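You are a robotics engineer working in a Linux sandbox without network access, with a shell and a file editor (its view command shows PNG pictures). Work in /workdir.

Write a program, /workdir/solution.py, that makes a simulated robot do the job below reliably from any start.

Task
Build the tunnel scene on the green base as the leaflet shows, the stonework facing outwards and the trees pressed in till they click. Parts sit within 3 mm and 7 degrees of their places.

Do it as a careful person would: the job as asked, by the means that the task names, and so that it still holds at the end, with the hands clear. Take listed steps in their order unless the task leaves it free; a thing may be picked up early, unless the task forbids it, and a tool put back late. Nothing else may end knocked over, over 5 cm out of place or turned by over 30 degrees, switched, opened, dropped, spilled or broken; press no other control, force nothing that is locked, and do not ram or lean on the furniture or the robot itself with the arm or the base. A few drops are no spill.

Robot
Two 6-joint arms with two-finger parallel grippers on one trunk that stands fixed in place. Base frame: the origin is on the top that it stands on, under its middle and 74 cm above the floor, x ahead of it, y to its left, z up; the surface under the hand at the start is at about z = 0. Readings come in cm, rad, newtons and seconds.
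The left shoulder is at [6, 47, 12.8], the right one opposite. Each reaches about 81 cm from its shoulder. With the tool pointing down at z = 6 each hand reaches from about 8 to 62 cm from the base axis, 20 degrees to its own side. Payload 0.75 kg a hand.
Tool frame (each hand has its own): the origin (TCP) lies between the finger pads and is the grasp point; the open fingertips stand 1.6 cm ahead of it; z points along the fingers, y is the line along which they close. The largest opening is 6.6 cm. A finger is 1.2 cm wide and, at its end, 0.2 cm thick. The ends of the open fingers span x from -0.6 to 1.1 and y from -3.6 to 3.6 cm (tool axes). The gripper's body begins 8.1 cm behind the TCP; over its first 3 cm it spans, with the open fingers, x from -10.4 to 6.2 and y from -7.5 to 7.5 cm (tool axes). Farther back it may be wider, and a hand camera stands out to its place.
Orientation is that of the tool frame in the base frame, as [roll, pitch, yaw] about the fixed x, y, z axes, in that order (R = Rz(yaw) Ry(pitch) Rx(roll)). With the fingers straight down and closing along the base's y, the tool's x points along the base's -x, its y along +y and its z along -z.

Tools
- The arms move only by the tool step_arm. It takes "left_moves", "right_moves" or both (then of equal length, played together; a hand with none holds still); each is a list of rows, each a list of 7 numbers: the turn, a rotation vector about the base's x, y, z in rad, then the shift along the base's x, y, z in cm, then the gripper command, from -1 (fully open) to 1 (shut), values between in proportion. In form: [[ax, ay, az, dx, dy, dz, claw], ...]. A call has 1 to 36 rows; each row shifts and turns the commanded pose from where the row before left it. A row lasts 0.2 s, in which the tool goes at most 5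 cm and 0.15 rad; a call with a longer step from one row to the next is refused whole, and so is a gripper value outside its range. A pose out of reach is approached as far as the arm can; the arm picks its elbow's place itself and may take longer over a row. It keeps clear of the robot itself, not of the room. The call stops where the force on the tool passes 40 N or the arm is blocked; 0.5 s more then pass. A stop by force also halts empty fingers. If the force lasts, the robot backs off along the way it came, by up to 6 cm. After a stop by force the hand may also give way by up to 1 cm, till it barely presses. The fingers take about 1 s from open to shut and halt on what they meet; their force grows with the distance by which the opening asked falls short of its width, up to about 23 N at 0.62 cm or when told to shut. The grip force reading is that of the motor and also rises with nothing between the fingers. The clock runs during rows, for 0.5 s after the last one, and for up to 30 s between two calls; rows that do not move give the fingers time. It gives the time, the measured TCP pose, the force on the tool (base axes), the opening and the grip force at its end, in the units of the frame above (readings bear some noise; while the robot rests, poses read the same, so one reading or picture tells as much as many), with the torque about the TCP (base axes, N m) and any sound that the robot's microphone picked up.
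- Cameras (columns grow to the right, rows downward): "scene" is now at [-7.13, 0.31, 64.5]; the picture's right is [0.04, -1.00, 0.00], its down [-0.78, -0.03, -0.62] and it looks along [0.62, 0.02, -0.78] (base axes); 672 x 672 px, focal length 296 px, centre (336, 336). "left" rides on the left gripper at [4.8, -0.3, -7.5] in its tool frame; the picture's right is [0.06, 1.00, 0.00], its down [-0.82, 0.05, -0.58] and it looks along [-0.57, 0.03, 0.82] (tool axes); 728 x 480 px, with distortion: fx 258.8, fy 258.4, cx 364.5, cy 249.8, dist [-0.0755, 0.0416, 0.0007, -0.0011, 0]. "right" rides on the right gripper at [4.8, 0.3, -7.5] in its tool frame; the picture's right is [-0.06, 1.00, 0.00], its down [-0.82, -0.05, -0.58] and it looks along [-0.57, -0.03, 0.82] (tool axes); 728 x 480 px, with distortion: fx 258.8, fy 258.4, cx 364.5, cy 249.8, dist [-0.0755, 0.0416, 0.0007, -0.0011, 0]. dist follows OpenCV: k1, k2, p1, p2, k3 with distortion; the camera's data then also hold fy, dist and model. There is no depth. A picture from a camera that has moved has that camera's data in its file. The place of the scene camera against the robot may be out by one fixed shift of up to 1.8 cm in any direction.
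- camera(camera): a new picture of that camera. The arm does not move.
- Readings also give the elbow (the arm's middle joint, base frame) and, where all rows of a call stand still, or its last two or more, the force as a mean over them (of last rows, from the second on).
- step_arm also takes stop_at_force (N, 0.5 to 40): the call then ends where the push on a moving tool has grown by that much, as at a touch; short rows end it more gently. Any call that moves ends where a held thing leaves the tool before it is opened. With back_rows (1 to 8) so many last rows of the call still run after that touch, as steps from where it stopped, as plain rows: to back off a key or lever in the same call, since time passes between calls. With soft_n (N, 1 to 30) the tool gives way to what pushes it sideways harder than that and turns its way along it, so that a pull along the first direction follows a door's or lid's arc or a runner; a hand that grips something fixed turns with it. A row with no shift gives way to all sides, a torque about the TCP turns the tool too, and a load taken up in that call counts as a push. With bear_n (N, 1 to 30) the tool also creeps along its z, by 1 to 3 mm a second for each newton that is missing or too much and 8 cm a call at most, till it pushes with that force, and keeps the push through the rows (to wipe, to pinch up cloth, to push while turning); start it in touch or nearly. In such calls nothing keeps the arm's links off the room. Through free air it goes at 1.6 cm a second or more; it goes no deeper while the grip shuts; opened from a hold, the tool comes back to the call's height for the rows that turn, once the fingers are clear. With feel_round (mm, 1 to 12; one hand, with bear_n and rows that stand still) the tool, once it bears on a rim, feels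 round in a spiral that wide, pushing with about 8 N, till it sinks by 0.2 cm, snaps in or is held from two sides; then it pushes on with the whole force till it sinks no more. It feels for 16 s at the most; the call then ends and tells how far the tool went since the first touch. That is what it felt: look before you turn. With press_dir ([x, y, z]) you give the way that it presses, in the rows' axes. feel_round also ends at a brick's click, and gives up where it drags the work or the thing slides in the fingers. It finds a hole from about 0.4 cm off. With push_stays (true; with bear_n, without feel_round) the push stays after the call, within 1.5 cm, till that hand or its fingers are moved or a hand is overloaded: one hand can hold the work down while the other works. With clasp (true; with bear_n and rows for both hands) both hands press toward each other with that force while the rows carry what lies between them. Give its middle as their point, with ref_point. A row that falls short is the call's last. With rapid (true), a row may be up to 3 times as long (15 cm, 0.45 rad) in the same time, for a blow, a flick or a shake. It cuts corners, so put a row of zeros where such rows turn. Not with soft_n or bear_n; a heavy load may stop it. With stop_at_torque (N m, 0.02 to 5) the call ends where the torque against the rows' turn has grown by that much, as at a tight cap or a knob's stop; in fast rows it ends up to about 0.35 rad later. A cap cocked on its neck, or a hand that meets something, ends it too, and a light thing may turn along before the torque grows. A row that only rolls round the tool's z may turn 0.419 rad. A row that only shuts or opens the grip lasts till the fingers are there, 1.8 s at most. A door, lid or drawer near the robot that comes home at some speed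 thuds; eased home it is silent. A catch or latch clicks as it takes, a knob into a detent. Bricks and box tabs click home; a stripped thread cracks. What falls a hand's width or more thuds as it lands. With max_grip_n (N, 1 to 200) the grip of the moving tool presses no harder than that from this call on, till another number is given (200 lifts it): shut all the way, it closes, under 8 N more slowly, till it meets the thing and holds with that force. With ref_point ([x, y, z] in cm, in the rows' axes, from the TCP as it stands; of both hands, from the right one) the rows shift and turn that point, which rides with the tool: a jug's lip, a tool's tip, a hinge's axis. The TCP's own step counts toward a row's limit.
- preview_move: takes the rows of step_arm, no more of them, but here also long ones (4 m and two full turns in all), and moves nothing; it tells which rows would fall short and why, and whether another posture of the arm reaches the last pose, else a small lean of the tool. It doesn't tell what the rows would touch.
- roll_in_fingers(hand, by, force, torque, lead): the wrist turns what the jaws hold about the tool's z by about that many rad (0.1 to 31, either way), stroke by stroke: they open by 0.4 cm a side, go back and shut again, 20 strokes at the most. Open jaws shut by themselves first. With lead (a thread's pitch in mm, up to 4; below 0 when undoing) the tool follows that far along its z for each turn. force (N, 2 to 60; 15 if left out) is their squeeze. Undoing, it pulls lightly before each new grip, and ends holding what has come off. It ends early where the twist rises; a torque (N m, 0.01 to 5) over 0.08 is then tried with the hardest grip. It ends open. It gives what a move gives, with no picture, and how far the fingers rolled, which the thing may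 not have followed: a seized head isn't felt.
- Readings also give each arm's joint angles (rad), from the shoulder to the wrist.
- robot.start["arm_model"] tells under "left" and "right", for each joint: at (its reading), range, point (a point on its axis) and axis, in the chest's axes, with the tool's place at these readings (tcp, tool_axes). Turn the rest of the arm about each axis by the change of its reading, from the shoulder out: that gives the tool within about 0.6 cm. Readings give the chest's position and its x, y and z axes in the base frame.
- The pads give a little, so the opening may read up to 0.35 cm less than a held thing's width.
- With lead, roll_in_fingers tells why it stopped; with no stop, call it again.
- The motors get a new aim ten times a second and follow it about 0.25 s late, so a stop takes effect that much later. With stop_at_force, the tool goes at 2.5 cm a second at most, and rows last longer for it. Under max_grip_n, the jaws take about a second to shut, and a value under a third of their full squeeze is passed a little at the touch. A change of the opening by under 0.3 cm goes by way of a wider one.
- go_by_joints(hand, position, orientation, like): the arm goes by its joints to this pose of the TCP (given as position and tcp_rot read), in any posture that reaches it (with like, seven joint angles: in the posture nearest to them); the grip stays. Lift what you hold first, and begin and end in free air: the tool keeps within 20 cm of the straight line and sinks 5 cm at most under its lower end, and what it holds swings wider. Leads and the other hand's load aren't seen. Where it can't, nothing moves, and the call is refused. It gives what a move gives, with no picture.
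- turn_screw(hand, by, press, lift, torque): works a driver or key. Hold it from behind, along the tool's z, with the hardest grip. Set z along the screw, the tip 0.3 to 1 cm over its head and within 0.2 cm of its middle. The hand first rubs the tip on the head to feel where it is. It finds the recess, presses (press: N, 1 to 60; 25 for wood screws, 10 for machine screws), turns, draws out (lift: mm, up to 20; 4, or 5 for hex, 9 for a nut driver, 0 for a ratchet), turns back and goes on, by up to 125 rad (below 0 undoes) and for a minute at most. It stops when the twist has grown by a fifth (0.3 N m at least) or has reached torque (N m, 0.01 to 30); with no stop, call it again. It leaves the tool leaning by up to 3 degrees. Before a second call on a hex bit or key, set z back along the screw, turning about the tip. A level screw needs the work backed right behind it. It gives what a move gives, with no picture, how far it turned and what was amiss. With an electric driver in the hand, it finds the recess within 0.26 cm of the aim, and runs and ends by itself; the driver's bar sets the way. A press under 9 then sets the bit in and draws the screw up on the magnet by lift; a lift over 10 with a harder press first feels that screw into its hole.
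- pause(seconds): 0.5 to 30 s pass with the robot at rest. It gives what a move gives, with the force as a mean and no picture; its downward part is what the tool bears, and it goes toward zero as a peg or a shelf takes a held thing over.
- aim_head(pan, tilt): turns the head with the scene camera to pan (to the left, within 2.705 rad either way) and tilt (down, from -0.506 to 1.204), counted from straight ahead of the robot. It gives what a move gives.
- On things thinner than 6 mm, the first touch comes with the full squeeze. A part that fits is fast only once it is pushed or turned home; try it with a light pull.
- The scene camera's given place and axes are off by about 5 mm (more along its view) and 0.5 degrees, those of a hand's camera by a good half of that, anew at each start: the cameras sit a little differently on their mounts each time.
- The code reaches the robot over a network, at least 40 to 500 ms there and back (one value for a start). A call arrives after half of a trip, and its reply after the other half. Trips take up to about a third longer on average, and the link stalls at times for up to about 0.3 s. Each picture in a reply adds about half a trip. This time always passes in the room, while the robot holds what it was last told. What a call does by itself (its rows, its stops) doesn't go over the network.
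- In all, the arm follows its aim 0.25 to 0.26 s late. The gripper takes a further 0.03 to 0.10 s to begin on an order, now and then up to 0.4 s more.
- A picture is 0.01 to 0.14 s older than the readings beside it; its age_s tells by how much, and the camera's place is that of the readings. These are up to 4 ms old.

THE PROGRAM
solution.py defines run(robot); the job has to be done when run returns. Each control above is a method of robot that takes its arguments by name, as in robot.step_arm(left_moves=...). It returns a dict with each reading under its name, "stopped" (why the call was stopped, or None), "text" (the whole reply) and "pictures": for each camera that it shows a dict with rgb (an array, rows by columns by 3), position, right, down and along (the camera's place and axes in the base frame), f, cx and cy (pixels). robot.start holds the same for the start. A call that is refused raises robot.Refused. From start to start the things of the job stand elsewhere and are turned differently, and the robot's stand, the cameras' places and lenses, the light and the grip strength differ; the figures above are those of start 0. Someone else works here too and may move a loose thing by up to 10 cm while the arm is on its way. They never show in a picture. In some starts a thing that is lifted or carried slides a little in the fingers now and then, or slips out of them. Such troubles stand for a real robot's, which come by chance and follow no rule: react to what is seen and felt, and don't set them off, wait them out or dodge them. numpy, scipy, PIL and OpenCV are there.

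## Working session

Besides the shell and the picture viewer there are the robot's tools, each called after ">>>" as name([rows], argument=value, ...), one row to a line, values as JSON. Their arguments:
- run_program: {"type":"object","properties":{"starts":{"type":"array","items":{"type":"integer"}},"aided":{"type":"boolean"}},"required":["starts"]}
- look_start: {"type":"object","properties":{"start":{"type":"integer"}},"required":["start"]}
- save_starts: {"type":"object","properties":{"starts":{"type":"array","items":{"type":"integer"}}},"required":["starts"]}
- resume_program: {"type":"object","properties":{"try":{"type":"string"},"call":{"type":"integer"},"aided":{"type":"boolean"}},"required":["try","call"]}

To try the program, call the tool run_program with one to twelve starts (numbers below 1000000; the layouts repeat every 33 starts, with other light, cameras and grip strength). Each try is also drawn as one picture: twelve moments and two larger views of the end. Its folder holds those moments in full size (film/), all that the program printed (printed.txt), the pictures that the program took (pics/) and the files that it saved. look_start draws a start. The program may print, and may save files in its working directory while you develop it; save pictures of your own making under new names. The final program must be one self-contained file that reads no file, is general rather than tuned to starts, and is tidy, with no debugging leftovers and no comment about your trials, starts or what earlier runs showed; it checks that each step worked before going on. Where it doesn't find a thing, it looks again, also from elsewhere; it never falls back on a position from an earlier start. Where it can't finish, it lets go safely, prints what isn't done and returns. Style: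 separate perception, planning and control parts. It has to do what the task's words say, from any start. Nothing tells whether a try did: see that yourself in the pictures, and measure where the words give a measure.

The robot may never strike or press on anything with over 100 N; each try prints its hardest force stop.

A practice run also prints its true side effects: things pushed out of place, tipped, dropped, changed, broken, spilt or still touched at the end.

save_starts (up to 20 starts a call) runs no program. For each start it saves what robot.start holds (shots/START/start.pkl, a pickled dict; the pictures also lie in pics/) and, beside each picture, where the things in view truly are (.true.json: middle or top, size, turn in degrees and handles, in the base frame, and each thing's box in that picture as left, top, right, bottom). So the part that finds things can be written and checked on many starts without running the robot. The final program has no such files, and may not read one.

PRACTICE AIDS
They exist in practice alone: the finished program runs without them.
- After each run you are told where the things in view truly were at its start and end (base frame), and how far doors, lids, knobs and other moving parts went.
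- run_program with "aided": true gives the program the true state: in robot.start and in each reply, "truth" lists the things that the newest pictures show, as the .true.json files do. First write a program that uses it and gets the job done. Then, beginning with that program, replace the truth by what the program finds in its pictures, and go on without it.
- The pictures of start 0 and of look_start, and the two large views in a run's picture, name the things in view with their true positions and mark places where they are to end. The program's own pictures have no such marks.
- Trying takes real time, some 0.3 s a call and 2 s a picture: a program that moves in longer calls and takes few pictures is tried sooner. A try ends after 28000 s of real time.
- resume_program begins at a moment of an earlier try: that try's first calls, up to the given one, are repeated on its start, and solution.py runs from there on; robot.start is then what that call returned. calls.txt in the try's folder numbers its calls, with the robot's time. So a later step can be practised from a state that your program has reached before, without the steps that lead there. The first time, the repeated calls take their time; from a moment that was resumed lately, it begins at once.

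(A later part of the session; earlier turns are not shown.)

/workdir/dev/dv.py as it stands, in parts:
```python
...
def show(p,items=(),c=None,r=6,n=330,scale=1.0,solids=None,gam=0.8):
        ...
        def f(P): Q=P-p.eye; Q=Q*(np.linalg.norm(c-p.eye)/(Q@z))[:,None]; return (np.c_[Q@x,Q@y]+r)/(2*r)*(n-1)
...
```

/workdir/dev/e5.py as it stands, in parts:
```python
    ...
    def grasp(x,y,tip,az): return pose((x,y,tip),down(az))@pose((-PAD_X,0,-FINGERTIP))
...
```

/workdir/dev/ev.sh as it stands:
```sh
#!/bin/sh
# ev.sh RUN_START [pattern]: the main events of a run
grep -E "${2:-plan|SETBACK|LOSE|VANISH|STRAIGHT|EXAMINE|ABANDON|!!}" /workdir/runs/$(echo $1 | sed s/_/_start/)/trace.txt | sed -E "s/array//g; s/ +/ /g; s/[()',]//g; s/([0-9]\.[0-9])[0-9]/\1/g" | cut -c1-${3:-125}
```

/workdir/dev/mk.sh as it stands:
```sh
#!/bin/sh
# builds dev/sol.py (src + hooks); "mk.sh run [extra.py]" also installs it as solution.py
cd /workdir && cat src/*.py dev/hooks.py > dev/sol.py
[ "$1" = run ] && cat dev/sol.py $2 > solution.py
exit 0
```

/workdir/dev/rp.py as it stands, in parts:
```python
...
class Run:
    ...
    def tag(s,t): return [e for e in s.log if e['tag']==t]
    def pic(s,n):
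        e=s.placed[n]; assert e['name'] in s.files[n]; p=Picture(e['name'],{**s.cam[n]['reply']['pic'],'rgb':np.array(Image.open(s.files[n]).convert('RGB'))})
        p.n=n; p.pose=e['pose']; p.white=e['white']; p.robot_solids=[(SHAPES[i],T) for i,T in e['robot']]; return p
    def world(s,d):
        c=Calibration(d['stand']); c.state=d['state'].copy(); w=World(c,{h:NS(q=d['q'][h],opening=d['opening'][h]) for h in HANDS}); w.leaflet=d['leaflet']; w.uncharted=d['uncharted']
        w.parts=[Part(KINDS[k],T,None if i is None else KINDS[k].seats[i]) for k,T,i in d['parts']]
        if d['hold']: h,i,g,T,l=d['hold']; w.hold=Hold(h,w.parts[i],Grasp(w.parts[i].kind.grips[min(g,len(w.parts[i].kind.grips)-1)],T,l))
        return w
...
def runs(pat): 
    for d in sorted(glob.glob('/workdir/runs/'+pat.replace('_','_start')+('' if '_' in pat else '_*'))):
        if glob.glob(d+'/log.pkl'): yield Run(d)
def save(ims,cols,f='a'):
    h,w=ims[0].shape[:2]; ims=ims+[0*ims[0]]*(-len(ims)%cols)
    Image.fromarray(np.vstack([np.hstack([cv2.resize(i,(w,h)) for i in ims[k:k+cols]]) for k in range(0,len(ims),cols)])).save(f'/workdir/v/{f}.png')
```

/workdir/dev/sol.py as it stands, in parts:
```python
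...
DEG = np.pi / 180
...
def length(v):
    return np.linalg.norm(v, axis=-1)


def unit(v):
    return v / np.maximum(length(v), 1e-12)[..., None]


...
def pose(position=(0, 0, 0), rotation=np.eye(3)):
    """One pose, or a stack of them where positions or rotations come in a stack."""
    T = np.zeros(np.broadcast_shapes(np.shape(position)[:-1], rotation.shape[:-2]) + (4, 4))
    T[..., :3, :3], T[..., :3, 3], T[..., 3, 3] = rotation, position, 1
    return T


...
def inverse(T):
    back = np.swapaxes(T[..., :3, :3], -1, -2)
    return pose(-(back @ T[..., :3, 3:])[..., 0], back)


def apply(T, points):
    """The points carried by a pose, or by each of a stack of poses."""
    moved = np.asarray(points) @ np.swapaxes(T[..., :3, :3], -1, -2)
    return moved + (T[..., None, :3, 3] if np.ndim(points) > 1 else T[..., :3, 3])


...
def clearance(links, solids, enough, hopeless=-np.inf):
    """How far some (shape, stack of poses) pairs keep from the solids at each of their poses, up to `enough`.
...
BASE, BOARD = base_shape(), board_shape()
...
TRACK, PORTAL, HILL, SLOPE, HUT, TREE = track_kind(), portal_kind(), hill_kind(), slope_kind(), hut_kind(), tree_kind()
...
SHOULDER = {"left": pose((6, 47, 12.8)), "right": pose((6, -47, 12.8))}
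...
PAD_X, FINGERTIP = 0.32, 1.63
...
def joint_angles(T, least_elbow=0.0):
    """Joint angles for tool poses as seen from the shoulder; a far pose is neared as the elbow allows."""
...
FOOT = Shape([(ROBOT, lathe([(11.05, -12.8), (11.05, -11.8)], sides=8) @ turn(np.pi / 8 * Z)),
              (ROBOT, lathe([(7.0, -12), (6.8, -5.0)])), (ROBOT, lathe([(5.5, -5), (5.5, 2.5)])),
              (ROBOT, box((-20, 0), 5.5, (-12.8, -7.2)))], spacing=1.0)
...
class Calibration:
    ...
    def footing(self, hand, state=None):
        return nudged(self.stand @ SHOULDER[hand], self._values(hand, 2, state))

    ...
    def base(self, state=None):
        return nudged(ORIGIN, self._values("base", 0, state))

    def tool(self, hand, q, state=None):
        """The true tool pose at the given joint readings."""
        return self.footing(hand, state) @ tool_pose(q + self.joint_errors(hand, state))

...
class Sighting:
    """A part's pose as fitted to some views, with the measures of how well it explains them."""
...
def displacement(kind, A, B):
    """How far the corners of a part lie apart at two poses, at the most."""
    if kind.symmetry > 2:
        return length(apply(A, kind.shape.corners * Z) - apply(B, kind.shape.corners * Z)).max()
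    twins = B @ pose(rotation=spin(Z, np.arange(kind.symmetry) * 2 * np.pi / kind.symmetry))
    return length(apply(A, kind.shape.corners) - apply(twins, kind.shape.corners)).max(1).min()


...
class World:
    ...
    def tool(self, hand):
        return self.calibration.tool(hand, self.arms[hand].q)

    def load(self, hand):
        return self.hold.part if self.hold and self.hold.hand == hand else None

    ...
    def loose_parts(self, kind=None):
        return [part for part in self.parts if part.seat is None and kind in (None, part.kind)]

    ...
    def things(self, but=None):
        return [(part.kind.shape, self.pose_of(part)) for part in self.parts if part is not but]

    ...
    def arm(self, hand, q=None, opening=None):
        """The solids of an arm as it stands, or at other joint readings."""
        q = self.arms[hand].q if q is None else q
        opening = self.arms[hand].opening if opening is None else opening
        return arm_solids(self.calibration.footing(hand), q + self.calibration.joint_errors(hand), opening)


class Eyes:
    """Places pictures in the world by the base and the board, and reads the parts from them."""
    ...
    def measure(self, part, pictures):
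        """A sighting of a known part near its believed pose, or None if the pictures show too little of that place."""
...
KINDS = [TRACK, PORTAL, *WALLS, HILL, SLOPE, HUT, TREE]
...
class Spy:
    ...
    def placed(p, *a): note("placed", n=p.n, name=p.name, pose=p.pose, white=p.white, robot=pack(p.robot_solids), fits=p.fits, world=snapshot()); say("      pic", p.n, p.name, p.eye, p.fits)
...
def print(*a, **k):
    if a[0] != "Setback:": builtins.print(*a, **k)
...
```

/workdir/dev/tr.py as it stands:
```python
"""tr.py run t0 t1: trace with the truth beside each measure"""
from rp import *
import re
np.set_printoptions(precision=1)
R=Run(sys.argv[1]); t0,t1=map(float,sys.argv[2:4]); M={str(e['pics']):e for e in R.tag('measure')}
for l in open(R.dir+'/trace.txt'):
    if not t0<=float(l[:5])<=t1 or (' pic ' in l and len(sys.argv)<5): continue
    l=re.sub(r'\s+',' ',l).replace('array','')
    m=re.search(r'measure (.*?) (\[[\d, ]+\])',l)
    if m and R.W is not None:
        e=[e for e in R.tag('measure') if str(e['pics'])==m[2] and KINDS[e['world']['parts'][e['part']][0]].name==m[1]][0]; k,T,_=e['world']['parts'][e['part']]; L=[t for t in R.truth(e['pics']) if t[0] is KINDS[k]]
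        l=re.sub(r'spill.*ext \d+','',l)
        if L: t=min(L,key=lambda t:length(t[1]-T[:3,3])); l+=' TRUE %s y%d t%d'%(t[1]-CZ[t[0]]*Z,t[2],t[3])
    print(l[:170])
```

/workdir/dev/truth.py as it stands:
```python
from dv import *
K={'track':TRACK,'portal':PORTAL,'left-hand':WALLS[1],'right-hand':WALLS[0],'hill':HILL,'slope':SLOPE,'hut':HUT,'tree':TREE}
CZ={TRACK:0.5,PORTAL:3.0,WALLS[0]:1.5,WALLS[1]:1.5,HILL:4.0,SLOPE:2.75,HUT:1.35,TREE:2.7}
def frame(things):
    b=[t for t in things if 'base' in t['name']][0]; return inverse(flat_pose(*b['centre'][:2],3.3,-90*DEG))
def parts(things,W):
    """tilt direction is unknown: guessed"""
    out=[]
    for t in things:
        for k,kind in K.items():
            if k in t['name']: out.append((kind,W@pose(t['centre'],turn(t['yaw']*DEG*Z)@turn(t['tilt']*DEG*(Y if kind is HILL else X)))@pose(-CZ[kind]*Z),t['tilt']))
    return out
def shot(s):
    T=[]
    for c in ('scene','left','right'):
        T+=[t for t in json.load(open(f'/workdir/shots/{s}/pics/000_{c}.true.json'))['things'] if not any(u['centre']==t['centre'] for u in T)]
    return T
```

```bash
cd /workdir/dev; ./py tr.py 016_25 195 305 | cut -c1-150; ./ev.sh 016_25 | tail -n +49 | awk '{k=$2 $3 $4; if(k!=p) print; p=k}' | grep -v "plan [rlhs]" | head -24
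```

```text
 200 measure track [35, 36] agr 0.74 sup 0.92  [-0.01 0. 0.01 0.08 0.14 -0.28]  TRUE [-7.7  0.1  1.9] y0 t0
 204 trim 2 [-0.05 -0.06 -0.14 0.09 0.61 -0.08] 
 207 lower 2 [ 0.04 0.05 -0.07] [1.4, -2.8, 0.4] 
 207 measure track [37, 38] agr 0.67 sup 0.90  [-0.05 0. 0.05 -0.36 0.27 0.01]  TRUE [-7.4  0.1  0.5] y0 t0
 207 trim 0 [-0. -0.04 0.02 0.08 -0.04 -0.12] 
 213 lower 2 [0.09 0.03 0.13] [-3.0, 4.4, 1.4] 
 217 wiggle [0.13 0.05 0.12] 
 220 lower 2 [0.11 0.06 0.11] [-2.3, 3.2, 1.0] 
 220 measure track [39, 40] agr 0.78 sup 0.90  [-0. -0.04 0.06 0.41 -0.16 0.22]  TRUE [-7.3  0.1 -0.1] y0 t1
 224 lower 2 [0.14 0.02 0.19] [-1.1, 1.4, 3.1] 
 228 wiggle [0.2 0.02 0.23] 
 232 lower 2 [0.2 0.01 0.22] [1.0, -2.7, 5.0] 
 236 wiggle [0.12 0.01 0.2 ] 
 238 lower 2 [0.14 0.04 0.2 ] [-3.9, 3.4, 2.1] 
 238 measure track [41, 42] agr 0.76 sup 0.88  [-0.01 0.03 -0. 0.07 -0.16 -0.01]  TRUE [-7.3  0.1 -0.1] y0 t1
 238 SETBACK the track hasn't gone in 
 242 plan track [-7.45 0. ] ('left', 0, 'from', ([ 0.06, -15.88, -1.57]), 'to', ([-7.44, 0.04, -0.29]), 'tilt 0', 'call', 111) 
 254 measure track [43, 44] agr 0.79 sup 0.90  [-0.01 -0. -0. -0.1 -0.04 0.06]  TRUE [-7.4 -0.1  1.7] y0 t1
 258 trim 2 [ 0.03 -0.05 0.03 -0.31 0.06 -0.22] 
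 261 lower 2 [ 0.04 0.09 -0.1 ] [0.7, -1.9, 0.0] 
 261 measure track [45, 46] agr 0.77 sup 0.91  [ 0.03 0. -0.01 -0.27 -0.06 -0.04]  TRUE [-7.3  0.2  0.3] y0 t0
 263 trim 1 [ 0.01 -0.03 0.12 0.17 -0.15 -0.01] 
 268 lower 2 [0.13 0.07 0.17] [1.3, -2.0, 4.3] 
 272 wiggle [0.13 0.07 0.16] 
 275 lower 2 [0.12 0.07 0.17] [-0.6, -0.4, 3.9] 
 280 wiggle [0.16 0.09 0.16] 
 282 lower 2 [0.14 0.07 0.17] [-1.6, 2.0, 3.6] 
 282 measure track [47, 48] agr 0.79 sup 0.91  [-0.02 -0.02 0.03 0.11 0.58 0.05]  TRUE [-7.4  0.1 -0.1] y0 t0
 286 lower 2 [0.15 0.08 0.18] [-1.0, 2.3, 2.2] 
 290 wiggle [0.16 0.09 0.18] 
 293 lower 2 [0.09 0.07 0.19] [-4.9, 8.0, -0.2] 
 297 wiggle [0.17 0.11 0.18] 
 300 lower 2 [0.16 0.11 0.19] [0.0, 0.9, 5.5] 
 300 measure track [49, 50] agr 0.79 sup 0.90  [-0.02 0.03 -0.01 0.19 0.12 0.16]  TRUE [-7.3  0.1 -0.1] y0 t1
 300 SETBACK the track hasn't gone in 
 303 plan track [-7.45 0. ] ('left', 0, 'from', ([ 0.06, -15.88, -1.57]), 'to', ([-7.42, 0.05, -0.29]), 'tilt 1', 'call', 145) 
 1613 EXAMINE portal
 1710 EXAMINE right-hand wall
 2230 EXAMINE portal
 2311 EXAMINE slope
 2327 EXAMINE portal
 2348 plan tree [12. 7.8] left 0 from [-18.2 -17.1 -0.8] to [ -1.8 -13.6 -0.8] tilt 8 call 1268
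 2475 !! snap None
 2497 plan tree [-11.5 7.5] left 0 from [-54.6 -8.8 -1.9] to [-11.4 7.6 0.0] tilt 53 call 1344
 2517 SETBACK the left arm hasnt got to where it was sent t: 2516.6 left_position: [20.6 51.3 7.3] left_tcp_rot: [2.75 0.63 -
 2522 plan tree [-11.5 7.5] left 0 from [-54.7  -8.9 -1.9] to [-11.4 7.6 0.0] tilt 53 call 1359
 2535 SETBACK the left arm hasnt got to where it was sent t: 2534.8 left_position: [21.2 48.5 6.6] left_tcp_rot: [2.87 0.61 -
 2540 plan tree [-11.5 7.5] left 0 from [-54.7  -8.8 -1.9] to [-11.4 7.6 0.0] tilt 53 call 1374
 2553 SETBACK the left arm hasnt got to where it was sent t: 2553.2 left_position: [21.5 49.0 6.2] left_tcp_rot: [2.81 0.68 -
 2558 plan tree [-11.5 7.5] left 0 from [-54.7 -8.8 -1.9] to [-11.4 7.6 0.0] tilt 53 call 1389
 2571 SETBACK the left arm hasnt got to where it was sent t: 2571.2 left_position: [21.8 48.6 5.7] left_tcp_rot: [2.97 0.68 -
 2576 plan tree [-11.5 7.5] left 0 from [-54.7  -8.8 -1.9] to [-11.4 7.6 0.0] tilt 53 call 1404
 2590 SETBACK the left arm hasnt got to where it was sent t: 2589.8 left_position: [21.1 49.2 6.7] left_tcp_rot: [2.84 0.61 -
 2595 plan tree [-11.5 7.5] left 0 from [-54.7 -8.9 -1.9] to [-11.4 7.6 0.0] tilt 53 call 1419
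 2608 SETBACK the left arm hasnt got to where it was sent t: 2608.0 left_position: [21.6 48.7 6.2] left_tcp_rot: [2.93 0.64 -
 2613 plan tree [-11.5 7.5] left 0 from [-54.7 -8.9 -1.9] to [-11.4 7.6 0.0] tilt 53 call 1434
 2626 SETBACK the left arm hasnt got to where it was sent t: 2626.4 left_position: [21.2 48.8 6.5] left_tcp_rot: [2.8 0.65 -2
 2632 plan tree [-11.5 7.5] left 0 from [-54.7  -8.8 -1.9] to [-11.4 7.6 0.0] tilt 53 call 1449
 2645 SETBACK the left arm hasnt got to where it was sent t: 2645.0 left_position: [21.8 48.5 5.9] left_tcp_rot: [2.92 0.65 -
 2650 plan tree [-11.5 7.5] left 0 from [-54.7  -8.8 -1.9] to [-11.4 7.6 0.0] tilt 53 call 1464
```

```bash
cd /workdir/dev; cat > an2.py <<'E'
"""an2.py run kind: foot position relative to the seat (radial, tangential, z) after each move near the seat"""
from rp import *
np.set_printoptions(precision=2,floatmode='fixed',sign=' ')
for R in runs(sys.argv[1]):
    w=None; line=[]
    for e in R.log:
        if e['tag']=='measure':
            w=R.world(e['world'])
            if w.hold and e['result']: w.hold.grasp.pose=inverse(e['result']['pose'])@w.tool(w.hold.hand)
        if e['tag']=='trim' and line: line=line[-1:]
        if e['tag']=='plan':
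            if line: print(R.name,name,' '.join(line[:int(sys.argv[3])]))
            line=[]; w=None
        if e['tag']=='follow' and w and w.hold and e['hand']==w.hold.hand and sys.argv[2] in w.hold.part.kind.name:
            h=e['hand']; T=w.calibration.tool(h,e['end'])@inverse(w.hold.grasp.pose); k=w.hold.part.kind; name=k.name[:5]
            d=min([T[:3,3]-(w.calibration.base()@s)[:3,3] for s in k.seats],key=length); r=unit((T[:3,3]-w.calibration.footing(h)[:3,3])*(1,1,0))
            if length(d)<k.depth+.8: line.append('%d,%d,%d|'%tuple(np.round(100*np.array([d@r,d@np.cross(Z,r),d[2]]))))
E
./py an2.py 016 track 6 | head -24;  ./py an2.py 016 l 5 | head -36
```

```text
016_15 track 10,15,88| -14,26,30| 5,5,14| 7,5,14| 9,0,17| 11,2,16|
016_15 track 8,0,76| 13,-2,36| 20,-1,33| 21,-2,33| 16,11,33| 20,8,32|
016_15 track 8,2,86| 5,-1,29| 20,6,28| 20,5,28| 33,-1,27| 32,-2,27|
016_15 track 12,-4,68| 13,-3,13| 14,0,10| 14,0,7| 5,-2,5|
016_19 track 12,1,89| -6,4,18| 5,-1,6| 6,-2,5| 10,-2,3|
016_19 track 14,5,46| 21,5,29| 19,8,21| 18,8,21| 21,9,22| 21,10,21|
016_19 track 13,-4,83| 6,-3,29| 12,-1,23| 13,0,23| 10,6,26| 11,6,26|
016_19 track 15,1,87| 7,-1,26| 17,3,19| 15,4,19| 17,7,19| 15,6,19|
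016_25 track 18,2,68| 5,-1,16| 12,-1,12| 11,-2,13| 14,-3,12| 13,-4,13|
016_25 track 12,3,63| 16,1,25| 15,-1,19| 16,-1,16| 15,-1,16| 15,-1,17|
016_25 track 25,5,89| 25,10,29| 46,12,29| 39,9,29| 11,-5,22| 20,-4,23|
016_25 track 16,3,68| 7,2,15| 12,-1,8| 11,-1,8| 9,-2,11| 10,-2,11|
016_25 track 23,7,91| 17,7,28| 11,2,23| 13,1,18| 18,-3,15| 18,-3,16|
016_25 track 24,3,88| 18,6,28| 22,3,26| 19,4,25| 12,-2,18| 14,-3,17|
016_25 track 19,-2,89| 35,5,35| 57,7,32| 56,6,32| 41,3,31| 42,3,31|
016_25 track 33,8,94| 48,17,33| 56,16,33| 50,10,33| 54,5,32| 61,5,32|
016_25 track 18,0,87| 9,0,15| 18,-3,17| 17,-2,15| 16,-7,7| 16,-7,6|
016_25 track 9,4,71| 5,-2,4| 9,-3,4| 8,-3,4| 8,0,9|
016_25 track 16,-5,75| 12,-1,20| 14,-1,17| 14,-5,17| 16,2,19| 15,2,18|
016_25 track 13,-2,84| -3,4,16| 18,2,12| 18,2,11| 14,6,21| 12,7,20|
016_25 track 13,-5,70| 4,-2,25| 12,-2,23| 14,-2,21| 11,-2,22| 13,-2,21|
016_25 track 8,4,81| -1,4,27| 19,2,20| 19,2,20| 19,0,20| 18,1,20|
016_25 track 18,-2,80| 13,-1,27| 17,-3,24| 17,-2,22| 18,0,22| 15,0,21|
016_25 track 16,4,79| -4,9,20| 13,2,6| 11,2,6| 11,2,5| 13,4,7|
016_15 porta 14,0,139| 6,-7,69| 2,1,0| 12,1,-3| 12,4,-3|
016_15 porta 12,-2,136| 12,-3,67| 21,1,61| 5,2,27| 11,2,-1|
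016_15 right 10,-3,88| 1,3,49| 8,1,1| 6,2,3| 2,1,1|
016_15 left- 17,6,134| 4,6,56| 7,6,54| 0,-2,2| -9,0,4|
016_15 right 9,3,124| -8,-1,24| 4,3,2| 6,3,1| 1,2,2|
016_15 left- 4,-1,120| -6,-5,61| 4,1,4| 5,0,3| 5,0,3|
016_19 porta 4,1,-4|
016_19 porta 11,1,113| -5,1,30| 7,0,-6| 0,7,-3| 8,0,-6|
016_19 right 4,-4,126| -1,-5,59| 4,-3,1| 2,-3,1| 7,-1,1|
016_19 right 11,1,118| 2,-1,57| 11,0,56| 12,2,56| 0,4,5|
016_19 left- 13,5,113| 5,1,61| 7,1,53| -1,-2,6| 9,0,17|
016_19 right 8,3,117| 1,1,52| -1,-2,-1| 3,-3,-1| 4,-2,-2|
016_19 left- 10,-2,127| -11,4,67| -2,-4,1| 3,-5,1| 5,-3,5|
016_19 hill 3,-2,2|
016_19 slope 12,-6,121| -6,4,56| 2,4,0| 3,5,-1| 2,7,-1|
016_19 slope 9,4,130| -8,1,68| 8,-1,63| 4,-1,61| -3,-3,12|
016_25 porta 6,-3,137| -20,-4,66| 4,3,-2| 5,3,-2| 5,6,-2|
016_25 porta 6,1,-3|
016_25 right 10,8,125| -1,-4,64| -1,0,16| 6,-1,12| 6,0,12|
016_25 left- 16,4,117| -10,5,70| 8,1,60| -6,2,48| -2,1,20|
016_25 right 6,0,121| -8,-3,34| 4,-3,-3| 0,-4,-3| -6,-3,-2|
016_25 left- 13,-3,135| 3,5,61| 9,3,59| 9,1,59| -2,1,37|
016_25 hill 11,2,131| 11,0,71| 14,-2,4| 16,-4,1| 15,-5,5|
016_25 slope 9,-6,116| -2,-4,58| 7,1,4| 6,1,3| 7,0,3|
016_25 slope 7,6,107| -7,-5,23| -1,-2,2| -1,-2,2| 1,-4,2|
```

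```bash
cd /workdir/dev; cat > /tmp/s.py <<'E'
from rp import *
np.set_printoptions(precision=2)
R=Run('016_25'); L=R.log; n=0
for i,e in enumerate(L):
    if e['tag']=='placed': w=R.world(e['world'])
    if e['tag']=='setback' and 'got to' in e['text'] and n<4:
        n+=1; cs=[x for x in L[:i] if x['tag']=='call' and x['name']=='step_arm'][-2:]; h=list(cs[1]['args'])[0][:-6]; r=cs[1]['reply']
        print(e['t'],h,len(cs[1]['args'][h+'_moves']),'rows in',r['t']-cs[0]['reply']['t'],'from',cs[0]['reply'][h+'_joint angles'],'to',r[h+'_joint angles'],r[h+'_contact_force'],np.sum(cs[1]['args'][h+'_moves'],0),[k for k in r if not k.startswith(('left','right'))])
        q=joint_angles(inverse(SHOULDER[h])@pose(r[h+'_position'],Rotation.from_euler('xyz',r[h+'_tcp_rot']).as_matrix())); A=w.arm(h,q[None],r[h+'_opening'])
        print(q,[clearance([a],[(FOOT,w.calibration.footing(h))],20)[0].round(1) for a in A[:4]],[clearance([a],[(A[4][0],A[4][1][0])],20)[0].round(1) for a in A[:3]])
E
./py /tmp/s.py; grep -n "251[0-9]\.\|85[0-9]\." ../runs/016_start25/calls.txt | cut -c1-200 | head; ./py tr.py 016_25 839 857 x
```

```text
856.3 right 36 rows in 2.8999999999999773 from [1.395, 0.667, 0.0, 0.923, 0.209, 2.091, 0.897] to [1.391, 0.672, 0.0, 0.82, 0.23, 2.192, 0.93] [-0.4, -1.0, -4.0] [  0.36  -0.27  -0.48  19.02 -29.27  11.39 -36.  ] ['stopped', 't', 'chest position', 'chest axes', 'head pan, tilt']
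452:452 853.4 s step_arm
453:453 853.5 s camera
454:454 856.3 s step_arm
999:999 1850.8 s step_arm
1000:1000 1852.4 s step_arm
1001:1001 1853.8 s step_arm
1002:1002 1855.2 s step_arm
1003:1003 1855.3 s camera
1004:1004 1855.6 s camera
1005:1005 1857.4 s step_arm
 839 LOSE track 
 845 grip left 6.6 6.5 
 845 pic 109 scene [ -0.56 -41.9 60.73] [('base', 0.75, 434), ('board', 0.61, 431)] 
 850 pic 110 right [ 19.38 -22.16 19.64] [('base', 0.67, 295), ('board', 0.53, 224)] 
 853 pic 111 right [ 1.75 -25.4 21.24] [('base', 0.75, 402), ('board', 0.54, 171)] 
 853 discover [ 8.09 -25.91 0.52] [110, 111, 109] 
 853 found track [ 8.61 -24.9 -3.3 ] [-0.24 0.04 -0.66] agr 0.75 sup 0.97 spill 0.00 pat 2.17 ext 593 
 853 plan track [-7.45 0. ] ('left', 0, 'from', ([ 8.61, -24.9 , -3.3 ]), 'to', ([-7.35, 0.11, -0.28]), 'tilt 0', 'call', 453) 
 856 SETBACK the right arm hasn't got to where it was sent t: 856.3 left_position: [27.23, 40.9, 25.8] left_tcp_rot: [3.138, -0.002, 3.14] left_contact_force: [0.5, -0.6,Traceback (most recent call last):
  File "/tmp/s.py", line 10, in <module>
    print(q,[clearance([a],[(FOOT,w.calibration.footing(h))],20)[0].round(1) for a in A[:4]],[clearance([a],[(A[4][0],A[4][1][0])],20)[0].round(1) for a in A[:3]])
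    ~~~~~^^^^^^^^^^^^^^^^^^^^^^^^^^^^^^^^^^^^^^^^^^^^^^^^^^^^^^^^^^^^^^^^^^^^^^^^^^^^^^^^^^^^^^^^^^^^^^^^^^^^^^^^^^^^^^^^^^^^^^^^^^^^^^^^^^^^^^^^^^^^^^^^^^^^^^^^^^
  File "/workdir/dev/sol.py", line 2336, in print
    if a[0] != "Setback:": builtins.print(*a, **k)
       ^^^^^^^^^^^^^^^^^^
ValueError: The truth value of an array with more than one element is ambiguous. Use a.any() or a.all()
```

```bash
cd /workdir/dev; sed -i 's/if a\[0\] != "Setback:"/if not a or str(a[0]) != "Setback:"/' hooks.py; ./mk.sh; ./py /tmp/s.py | cut -c1-260; ./py -c "
import pickle
m=pickle.load(open('/workdir/shots/0/start.pkl','rb'))['arm_model']
print([j['range'] for j in m['right']['joints']])"
```

```text
856.3 right 36 rows in 2.8999999999999773 from [1.395, 0.667, 0.0, 0.923, 0.209, 2.091, 0.897] to [1.391, 0.672, 0.0, 0.82, 0.23, 2.192, 0.93] [-0.4, -1.0, -4.0] [  0.36  -0.27  -0.48  19.02 -29.27  11.39 -36.  ] ['stopped', 't', 'chest position', 'chest axes'
[1.39 0.67 0.82 0.23 2.19 0.93] [np.float64(20.0), np.float64(20.0), np.float64(20.0), np.float64(15.0)] [np.float64(16.2), np.float64(9.6), np.float64(10.2)]
2516.6 left 12 rows in 1.900000000000091 from [0.653, -0.456, 0.0, 2.66, -0.599, 1.459, 1.843] to [0.579, -0.379, 0.0, 2.707, -0.653, 1.288, 1.913] [0.1, -2.0, 2.1] [-0.08 -0.12  0.04  2.35  0.8  -6.18 -2.73] ['stopped', 't', 'chest position', 'chest axes', 'h
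[-0.58 -0.38  2.71  0.65  1.29 -1.91] [np.float64(2.8), np.float64(6.1), np.float64(1.9), np.float64(6.2)] [np.float64(2.0), np.float64(6.0), np.float64(1.4)]
2534.8 left 10 rows in 0.8000000000001819 from [0.717, -0.335, 0.0, 2.693, -0.628, 1.255, 2.129] to [0.717, -0.335, 0.0, 2.693, -0.628, 1.255, 2.129] [2.9, -0.6, -2.5] [-0.02 -0.01  0.01  1.09  2.19 -3.57 -2.27] ['stopped', 't', 'chest position', 'chest axes',
[-0.72 -0.34  2.69  0.63  1.25 -2.13] [np.float64(2.9), np.float64(6.0), np.float64(1.8), np.float64(6.9)] [np.float64(2.7), np.float64(6.7), np.float64(1.9)]
2553.2 left 9 rows in 0.8999999999996362 from [0.667, -0.325, 0.0, 2.693, -0.635, 1.225, 2.105] to [0.667, -0.325, 0.0, 2.693, -0.635, 1.225, 2.105] [1.5, -1.5, -2.8] [-0.01 -0.01  0.    0.84  2.02 -3.16 -2.05] ['stopped', 't', 'chest position', 'chest axes', 
[-0.67 -0.32  2.69  0.64  1.23 -2.11] [np.float64(3.0), np.float64(6.1), np.float64(2.0), np.float64(7.0)] [np.float64(3.1), np.float64(7.1), np.float64(1.8)]Traceback (most recent call last):
  File "<string>", line 4, in <module>
    print([j['range'] for j in m['right']['joints']])
                               ~~~~~~~~~~^^^^^^^^^^
KeyError: 'joints'
```

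```bash
cd /workdir/dev; ./py tr.py 016_25 1530 1625 | cut -c1-140 | grep -v trim; ./py tr.py 016_19 530 600 | cut -c1-140 | grep -v trim;  ./py tr.py 016_19 1130 1220 | cut -c1-140 | grep -v "trim\|track\|left-"
```

```text
 1532 lower 1 [ 0.07 -0.07 0.05] [3.4, -7.3, 2.0] 
 1532 measure portal [206, 207] agr 0.64 sup 0.59  [ 0. 0.01 0.03 -0.11 0.12 0.06]  TRUE [-3.2  0.2  1.4] y-90 t0
 1541 lower 3 [-0.03 -0.02 -0.03] [-1.2, 2.4, -0.7] 
 1541 measure portal [208, 209] agr 0.66 sup 0.56  [-0.01 -0.01 -0.02 0.1 0.1 0.06]  TRUE [-3.4  0.2  0. ] y-90 t0
 1544 grip left 0.89 0.81 
 1546 grip left 2.1 2.11 
 1548 measure portal [210, 211] agr 0.73 sup 0.75  [-0.1 -0.07 -0.07 -0.63 -8.27 -0.26]  TRUE [-3.8  0.2  0. ] y270 t8
 1548 EXAMINE portal 
 1561 measure portal [212, 213] agr 0.71 sup 0.62  [ 0.04 0. 0.03 0.09 0.47 -0.29]  TRUE [-3.8  0.2  0. ] y270 t8
 1561 STRAIGHTEN portal [-3.37 0.13 0.02] [-0.14 0. 0.99] call 856 
 1563 grip left 0 0.0 
 1581 grip left 6.6 6.6 
 1581 EXAMINE portal 
 1588 measure portal [215, 216] agr 0.72 sup 0.71  [ 0.05 -0.02 -0.04 0.06 -9. 0.13]  TRUE [-3.8  0.2  0. ] y270 t8
 1588 STRAIGHTEN portal [-3.36 0.13 0.02] [-0.16 -0. 0.99] call 869 
 1591 grip left 0 0.0 
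 1613 grip left 6.6 6.6 
 1613 EXAMINE portal 
 1620 measure portal [218, 219] agr 0.69 sup 0.71  [ 0.03 -0.02 -0.08 0.12 0.7 0.13]  TRUE [-3.3  0.2  0. ] y270 t0
 1620 inspect 
 540 lower 3 [ 0.01 0.05 -0.08] [-2.9, 5.4, -0.6] 
 540 measure portal [81, 82] agr 0.70 sup 0.64  [ 0.01 -0.04 0.02 -0.21 -0.06 -0.17]  TRUE [3.4 0.1 0. ] y90 t0
 543 grip left 0.89 0.97 
 544 grip left 2.1 2.07 
 547 measure portal [83, 84] agr 0.72 sup 0.81  [ 0.01 -0.06 0. -0.18 8.52 0.11]  TRUE [3.9 0.  0. ] y90 t8
 547 EXAMINE portal 
 556 grip left 6.6 6.59 
 563 measure portal [85, 86] agr 0.72 sup 0.75  [-0.01 -0.03 0. -0.04 -0.05 0.17]  TRUE [3.9 0.  0. ] y90 t8
 563 STRAIGHTEN portal [3.39 0.05 0.01] [0.14 0. 0.99] call 279 
 566 grip right 0 0.0 
 586 grip right 6.6 6.59 
 586 EXAMINE portal 
 593 measure portal [88, 89] agr 0.68 sup 0.77  [-0.05 -0.04 -0.07 0.01 -0.16 0.03]  TRUE [3.3 0.  0. ] y90 t0
 600 plan portal [-3.4 0. ] ('left', 0, 'from', ([-24.48, 8.94, -1.03]), 'to', ([-3.41, 0.04, 0.01]), 'tilt 7', 'call', 294) 
 1132 lower 3 [ 0.02 -0. 0.02] [-0.4, -0.3, -0.8] 
 1132 measure hill [168, 169] agr 0.54 sup 0.83  [ 0.01 0.03 -0.01 0.07 0.11 -0.04]  TRUE [0.  0.  0.1] y0 t0
 1136 grip right 6.13 6.13 
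 1137 grip right 6.6 6.59 
 1139 measure hill [170, 171] agr 0.58 sup 0.86  [ 0.02 -0.02 -0. -0.45 -0.08 0.18]  TRUE [0. 0. 0.] y0 t0
 1139 inspect 
 1148 measure hill [172, 173] agr 0.50 sup 0.69  [ 0.01 -0.02 -0.02 -0.14 -0.02 0.03]  TRUE [0. 0. 0.] y0 t0
 1148 measure portal [172, 173] agr 0.62 sup 0.84  [ 0.28 0.04 -0.07 0.16 -1.86 -0.21]  TRUE [-3.4  0.1  0. ] y-90 t0
 1148 measure portal [172, 173] agr 0.69 sup 0.80  [-0.19 0.01 -0.1 0.05 1.12 0.03]  TRUE [-3.4  0.1  0. ] y-90 t0
 1148 measure right-hand wall [172, 173] agr 0.85 sup 0.93  [ 0.25 0.02 -0.07 0.91 -5.01 -2.09]  TRUE [-3.4 -7.5  0. ] y270 t0
 1148 measure right-hand wall [172, 173] agr 0.88 sup 0.88  [-0.1 -0.03 0.01 -0. 0.78 -3.34]  TRUE [-3.4 -7.5  0. ] y270 t0
 1148 EXAMINE right-hand wall 
 1165 measure right-hand wall [174, 175] agr 0.79 sup 0.91  [ 0.25 0.01 -0.03 0.74 -5.67 -2.45]  TRUE [-3.4 -7.5  0. ] y270 t0
 1165 STRAIGHTEN right-hand wall [-3.4 -7.54 0.02] [-0.1 -0.01 1. ] call 607 
 1168 grip left 0 0.0 
 1188 grip left 6.6 6.57 
 1188 EXAMINE right-hand wall 
 1196 measure right-hand wall [177, 178] agr 0.82 sup 0.90  [ 0.15 -0. -0.05 0.3 -3.02 -1.89]  TRUE [-3.4 -7.5  0. ] y270 t0
 1196 inspect 
 1203 measure hill [179, 180] agr 0.48 sup 0.69  [ 0.05 -0.2 -0.02 -2.69 -0.05 -0.07]  TRUE [0. 0. 0.] y0 t0
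 1203 measure portal [179, 180] agr 0.64 sup 0.88  [ 0.08 0.2 -0.16 0.19 1.38 0.68]  TRUE [-3.4  0.1  0. ] y-90 t0
 1203 measure portal [179, 180] agr 0.72 sup 0.84  [-0.32 0.17 -0.16 0.34 1.12 -0.6 ]  TRUE [-3.4  0.1  0. ] y-90 t0
 1203 measure right-hand wall [179, 180] agr 0.85 sup 0.70  [ 0.03 -0.06 -0.02 -0.5 -1.42 -2.57]  TRUE [-3.4 -7.5  0. ] y270 t0
 1203 measure right-hand wall [179, 180] agr 0.84 sup 0.89  [-0.11 -0.01 0.02 0.3 2.5 -2.57]  TRUE [-3.4 -7.5  0. ] y270 t0
 1203 EXAMINE portal 
 1218 measure portal [181, 182] agr 0.70 sup 0.82  [-0.25 0.01 -0.06 0.33 1.84 -0.58]  TRUE [3.3 0.1 0. ] y90 t0
```

```bash
cd /workdir/dev; cat > an3.py <<'E'
"""portal release: finger tip offset outward of the portal plane at each stage"""
from rp import *
for R in [r for a in sys.argv[1:] for r in runs(a)]:
    L=R.log; M=[i for i,e in enumerate(L) if e['tag']=='measure']
    for i,j in zip(M,M[1:]):
        a,b=L[i],L[j]
        if a['world']['hold'] and not b['world']['hold'] and a['world']['parts'][a['part']][0]==1:
            w=R.world(a['world']); h=w.hold.hand; T=a['result']['pose']; seat=min([w.calibration.base()@s for s in PORTAL.seats],key=lambda s:length(s[:3,3]-T[:3,3])); out=[]; q0=None
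            for e in [x for x in L[:i] if x['tag']=='call'][-1:]+L[i:j]:
                if e['tag']=='call' and (q0 is None or e['name']=='step_arm'):
                    r=e['reply']; q=joint_angles(inverse(SHOULDER[h])@pose(r[h+'_position'],Rotation.from_euler('xyz',r[h+'_tcp_rot']).as_matrix()))
                    if q0 is None: q0=q
                    p=apply(inverse(seat)@w.calibration.tool(h,w.arms[h].q+q-q0),(PAD_X,0,FINGERTIP)); out.append('%.2f,%.2f(%.1f)'%(-p[1],p[2],r[h+'_opening']))
            print(R.name,h,seat[0,3].round(),' '.join(out),'lean %.1f'%(-(inverse(seat)@b['result']['pose'])[1,2]/DEG))
E
./py an3.py 011 016
cat > an4.py <<'E'
"""inspection: displacement of seated parts"""
from rp import *
from collections import defaultdict
E=defaultdict(list)
for R in [r for a in sys.argv[1:] for r in runs(a)]:
    for e in R.tag('measure'):
        k,T,s=e['world']['parts'][e['part']]; r=e['result']
        if s is not None and r: E[KINDS[k].name].append((displacement(KINDS[k],r['pose'],T),r['agreement'],r['support']))
for k,v in E.items(): v=np.array(v); print(k,len(v),np.sort(v[:,0])[-5:].round(2),np.sort(v[:,1])[:3].round(2),np.sort(v[:,2])[:3].round(2))
E
./py an4.py 016
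```

```text
track 40 [0.35 0.43 0.43 0.5  0.5 ] [0.62 0.66 0.66] [0.79 0.83 0.83]
portal 34 [0.47 0.5  0.52 0.53 0.58] [0.57 0.57 0.57] [0.51 0.54 0.54]
right-hand wall 25 [0.32 0.35 0.39 0.46 0.46] [0.7  0.71 0.74] [0.61 0.7  0.72]
left-hand wall 22 [0.24 0.26 0.32 0.36 0.42] [0.65 0.7  0.74] [0.55 0.73 0.74]
hill 8 [0.05 0.27 0.31 0.32 0.34] [0.48 0.5  0.51] [0.55 0.62 0.63]
slope 6 [0.04 0.07 0.07 0.09 0.22] [0.62 0.64 0.68] [0.23 0.82 0.83]
hut 3 [0.05 0.05 0.05] [0.82 0.83 0.84] [0.81 0.89 0.89]
tree 2 [0.04 0.19] [0.78 0.82] [0.61 0.94]Traceback (most recent call last):
  File "/workdir/dev/an3.py", line 11, in <module>
    r=e['reply']; q=joint_angles(inverse(SHOULDER[h])@pose(r[h+'_position'],Rotation.from_euler('xyz',r[h+'_tcp_rot']).as_matrix()))
                                                           ~^^^^^^^^^^^^^^^
KeyError: 'left_position'
```

```bash
cd /workdir/dev; sed -i "s/if x\['tag'\]=='call'\]\[-1:\]/if x['tag']=='call' and x['name']=='step_arm'][-1:]/" an3.py; ./py an3.py 011 016; ./ev.sh 016_19 "pic 17[2-9]|pic 180"; cat > /tmp/s.py <<'E'
from rp import *
R=Run('016_19'); ims=[]
for n in (179,180):
    p=R.pic(n); w=R.world(R.placed[180]['world']); ims.append(show(p,[(BASE,w.calibration.base())]+w.things(),(0,0,1),15,650,gam=.7))
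save(ims,2)
E
./py /tmp/s.py
```

```text
011_10 left 3.0 -0.02,5.85(0.5) -0.05,5.86(0.5) 0.03,5.87(2.1) -0.00,8.19(2.1) lean -0.1
011_10 left -3.0 0.01,5.50(0.5) 0.05,5.51(0.5) 0.04,5.53(2.1) -0.12,7.91(2.1) lean -7.7
011_10 left -3.0 -0.16,2.80(0.9) -0.18,2.83(0.9) -0.20,2.86(2.5) 1.77,4.03(2.5) lean -7.9
011_10 left -3.0 0.04,2.83(0.9) 0.06,2.82(0.9) 0.06,2.82(2.5) 1.94,4.00(2.5) lean 2.6
011_15 left 3.0 -0.09,5.42(0.5) -0.11,5.44(0.5) -0.11,5.46(2.1) -0.28,7.88(2.1) lean 0.1
011_15 left -3.0 -0.00,5.50(0.5) -0.04,5.51(0.5) -0.03,5.52(2.1) 0.16,7.87(2.1) lean 1.3
016_15 left 3.0 0.03,5.52(0.5) -0.02,5.51(0.5) 0.10,5.55(1.0) 0.01,5.51(2.1) -0.05,7.90(2.1) lean 0.1
016_15 left -3.0 0.01,5.47(0.5) 0.00,5.49(0.5) -0.01,5.51(1.0) -0.01,5.52(2.1) -0.19,7.83(2.1) lean 0.4
016_19 left 3.0 0.04,5.50(0.5) 0.02,5.53(0.5) 0.11,5.56(1.0) 0.10,5.56(2.1) -0.00,7.99(2.1) lean 8.3
016_19 left -3.0 -0.02,5.35(0.5) -0.01,5.35(0.5) -0.01,5.36(1.0) -0.01,5.36(2.1) 0.04,7.54(2.1) lean 0.4
016_25 left 3.0 0.03,5.53(0.5) -0.00,5.52(0.5) -0.09,5.54(0.8) 0.01,5.56(2.1) -0.13,8.10(2.1) lean -0.0
016_25 left -3.0 0.04,5.49(0.5) 0.00,5.49(0.5) 0.00,5.44(0.8) 0.00,5.36(2.1) 0.02,7.72(2.1) lean 8.5
 1144 pic 172 left [-16.5 -8.7 13.2] [base 0.7 453 board 0.6 74]
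 1148 pic 173 right [ 13.8 -10.7 13.2] [base 0.6 262 board 0.7 52]
 1161 pic 174 left [-11.8 -14.9 10.7] [base 0.6 385 board 0.7 125]
 1165 pic 175 left [-15.6 -8.5 10.7] [base 0.6 339 board 0.6 123]
 1171 pic 176 left [-12.1 -10.1 11.5] [base 0.7 340 board 0.6 120]
 1192 pic 177 left [-13.2 -13.6 12.1] [base 0.7 425 board 0.6 123]
 1196 pic 178 left [ -4.6 -20.1 10.6] [base 0.6 324 board 0.6 106]
 1199 pic 179 left [-12.2 -13.6 11.6] [base 0.6 263 board 0.7 31]
 1203 pic 180 right [ 14.6 -11.7 12.1] [base 0.7 295 board 0.7 48]
```

View /workdir/v/a.png

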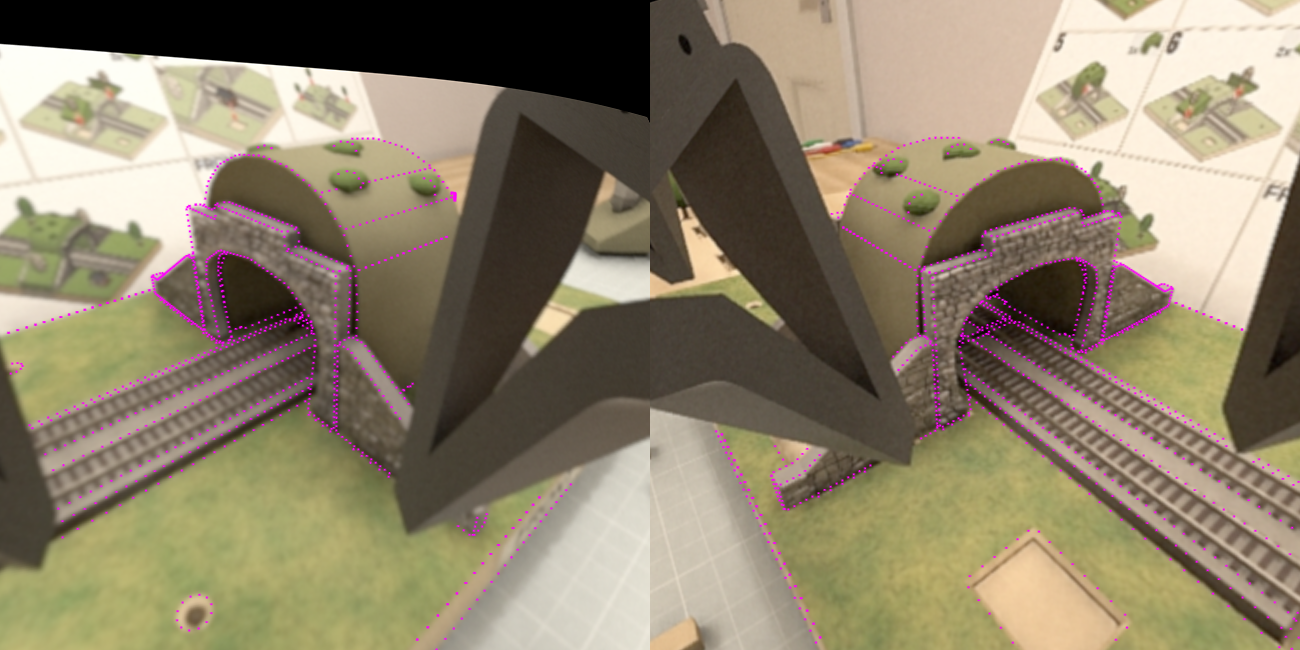

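```bash
cd /workdir/dev; cat > an5.py <<'E'
"""straightening: where the fingers ended, as distance of the nearest finger point from the upright face"""
from rp import *
for R in [r for a in sys.argv[1:] for r in runs(a)]:
    L=R.log
    for i,e in enumerate(L):
        if e['tag']!='straighten': continue
        j=next(k for k in range(i,len(L)) if L[k]['tag']=='trim'); w=R.world([x for x in L[:j] if x['tag']=='placed'][-1]['world'])
        P=[(p,w.calibration.base()@s) for p in w.loose_parts(PORTAL) for s in PORTAL.seats if length(p.pose[:3,3]-s[:3,3])<1]
        if not P: continue
        out=[]
        for f in [x for x in L[j:] if x['tag']=='follow'][:5]:
            h=f['hand']; F=w.arm(h,f['end'][None],0)[:2]; out.append(clearance(F,[(PORTAL.shape,P[0][1])],3)[0].round(2))
        m=next(x for x in L[j:] if x['tag']=='measure'); print(R.name,h,np.array(out),'lean %.1f -> %.1f'%tuple(-(inverse(P[0][1])@T)[1,2]/DEG for T in (P[0][0].pose,m['result']['pose'])))
E
./py an5.py 016; cat > /tmp/s.py <<'E'
from rp import *
import sol
old=Sighting.__init__; Q=[]
def init(s,*a): old(s,*a); Q.append(s)
Sighting.__init__=init
for R in runs('016'):
    out=[]
    for e in R.tag('measure'):
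        k,T,s=e['world']['parts'][e['part']]; r=e['result']
        if not r or e['world']['hold'] or not all(n in R.files for n in e['pics']): continue
        d=displacement(KINDS[k],r['pose'],T)
        if (s is not None and d>.3) or (k==1 and d>.7):
            w=R.world(e['world']); Q.clear(); Eyes(w).measure(w.parts[e['part']],[R.pic(n) for n in e['pics']]); out.append('%s %.1f:%.2f'%(KINDS[k].name[:2],d,max(q.quality for q in Q[1:])-Q[0].quality))
    print(R.name,' '.join(out))
E
./py /tmp/s.py
```

```text
016_19 right [0.19 2.22 3.   3.   3.  ] lean 8.3 -> -0.2
016_25 left [0.14 2.15 3.   3.   3.  ] lean 8.0 -> 9.0
016_25 left [0.17 2.2  3.   2.85 3.  ] lean 9.0 -> -0.7
016_15 ri 0.3:0.08 tr 0.4:0.07
016_19 po 1.0:0.61 tr 0.4:0.03 tr 0.5:0.05 tr 0.4:0.03 ri 0.4:0.08 tr 0.5:0.05 po 0.3:0.05 ri 0.4:0.09 hi 0.3:0.05 po 0.4:0.09 po 0.5:0.10 hi 0.3:0.05 po 0.5:0.07 po 0.4:0.07 ri 0.3:0.08 le 0.4:0.09 po 0.5:0.09 po 0.4:0.09 le 0.4:0.09
016_25 po 1.1:0.29 po 1.0:0.47 ri 0.5:0.09 ri 0.5:0.04 po 0.3:0.04 po 0.4:0.06 le 0.3:0.07 hi 0.3:0.04 po 0.6:0.08 po 0.5:0.04 po 0.4:0.10
```

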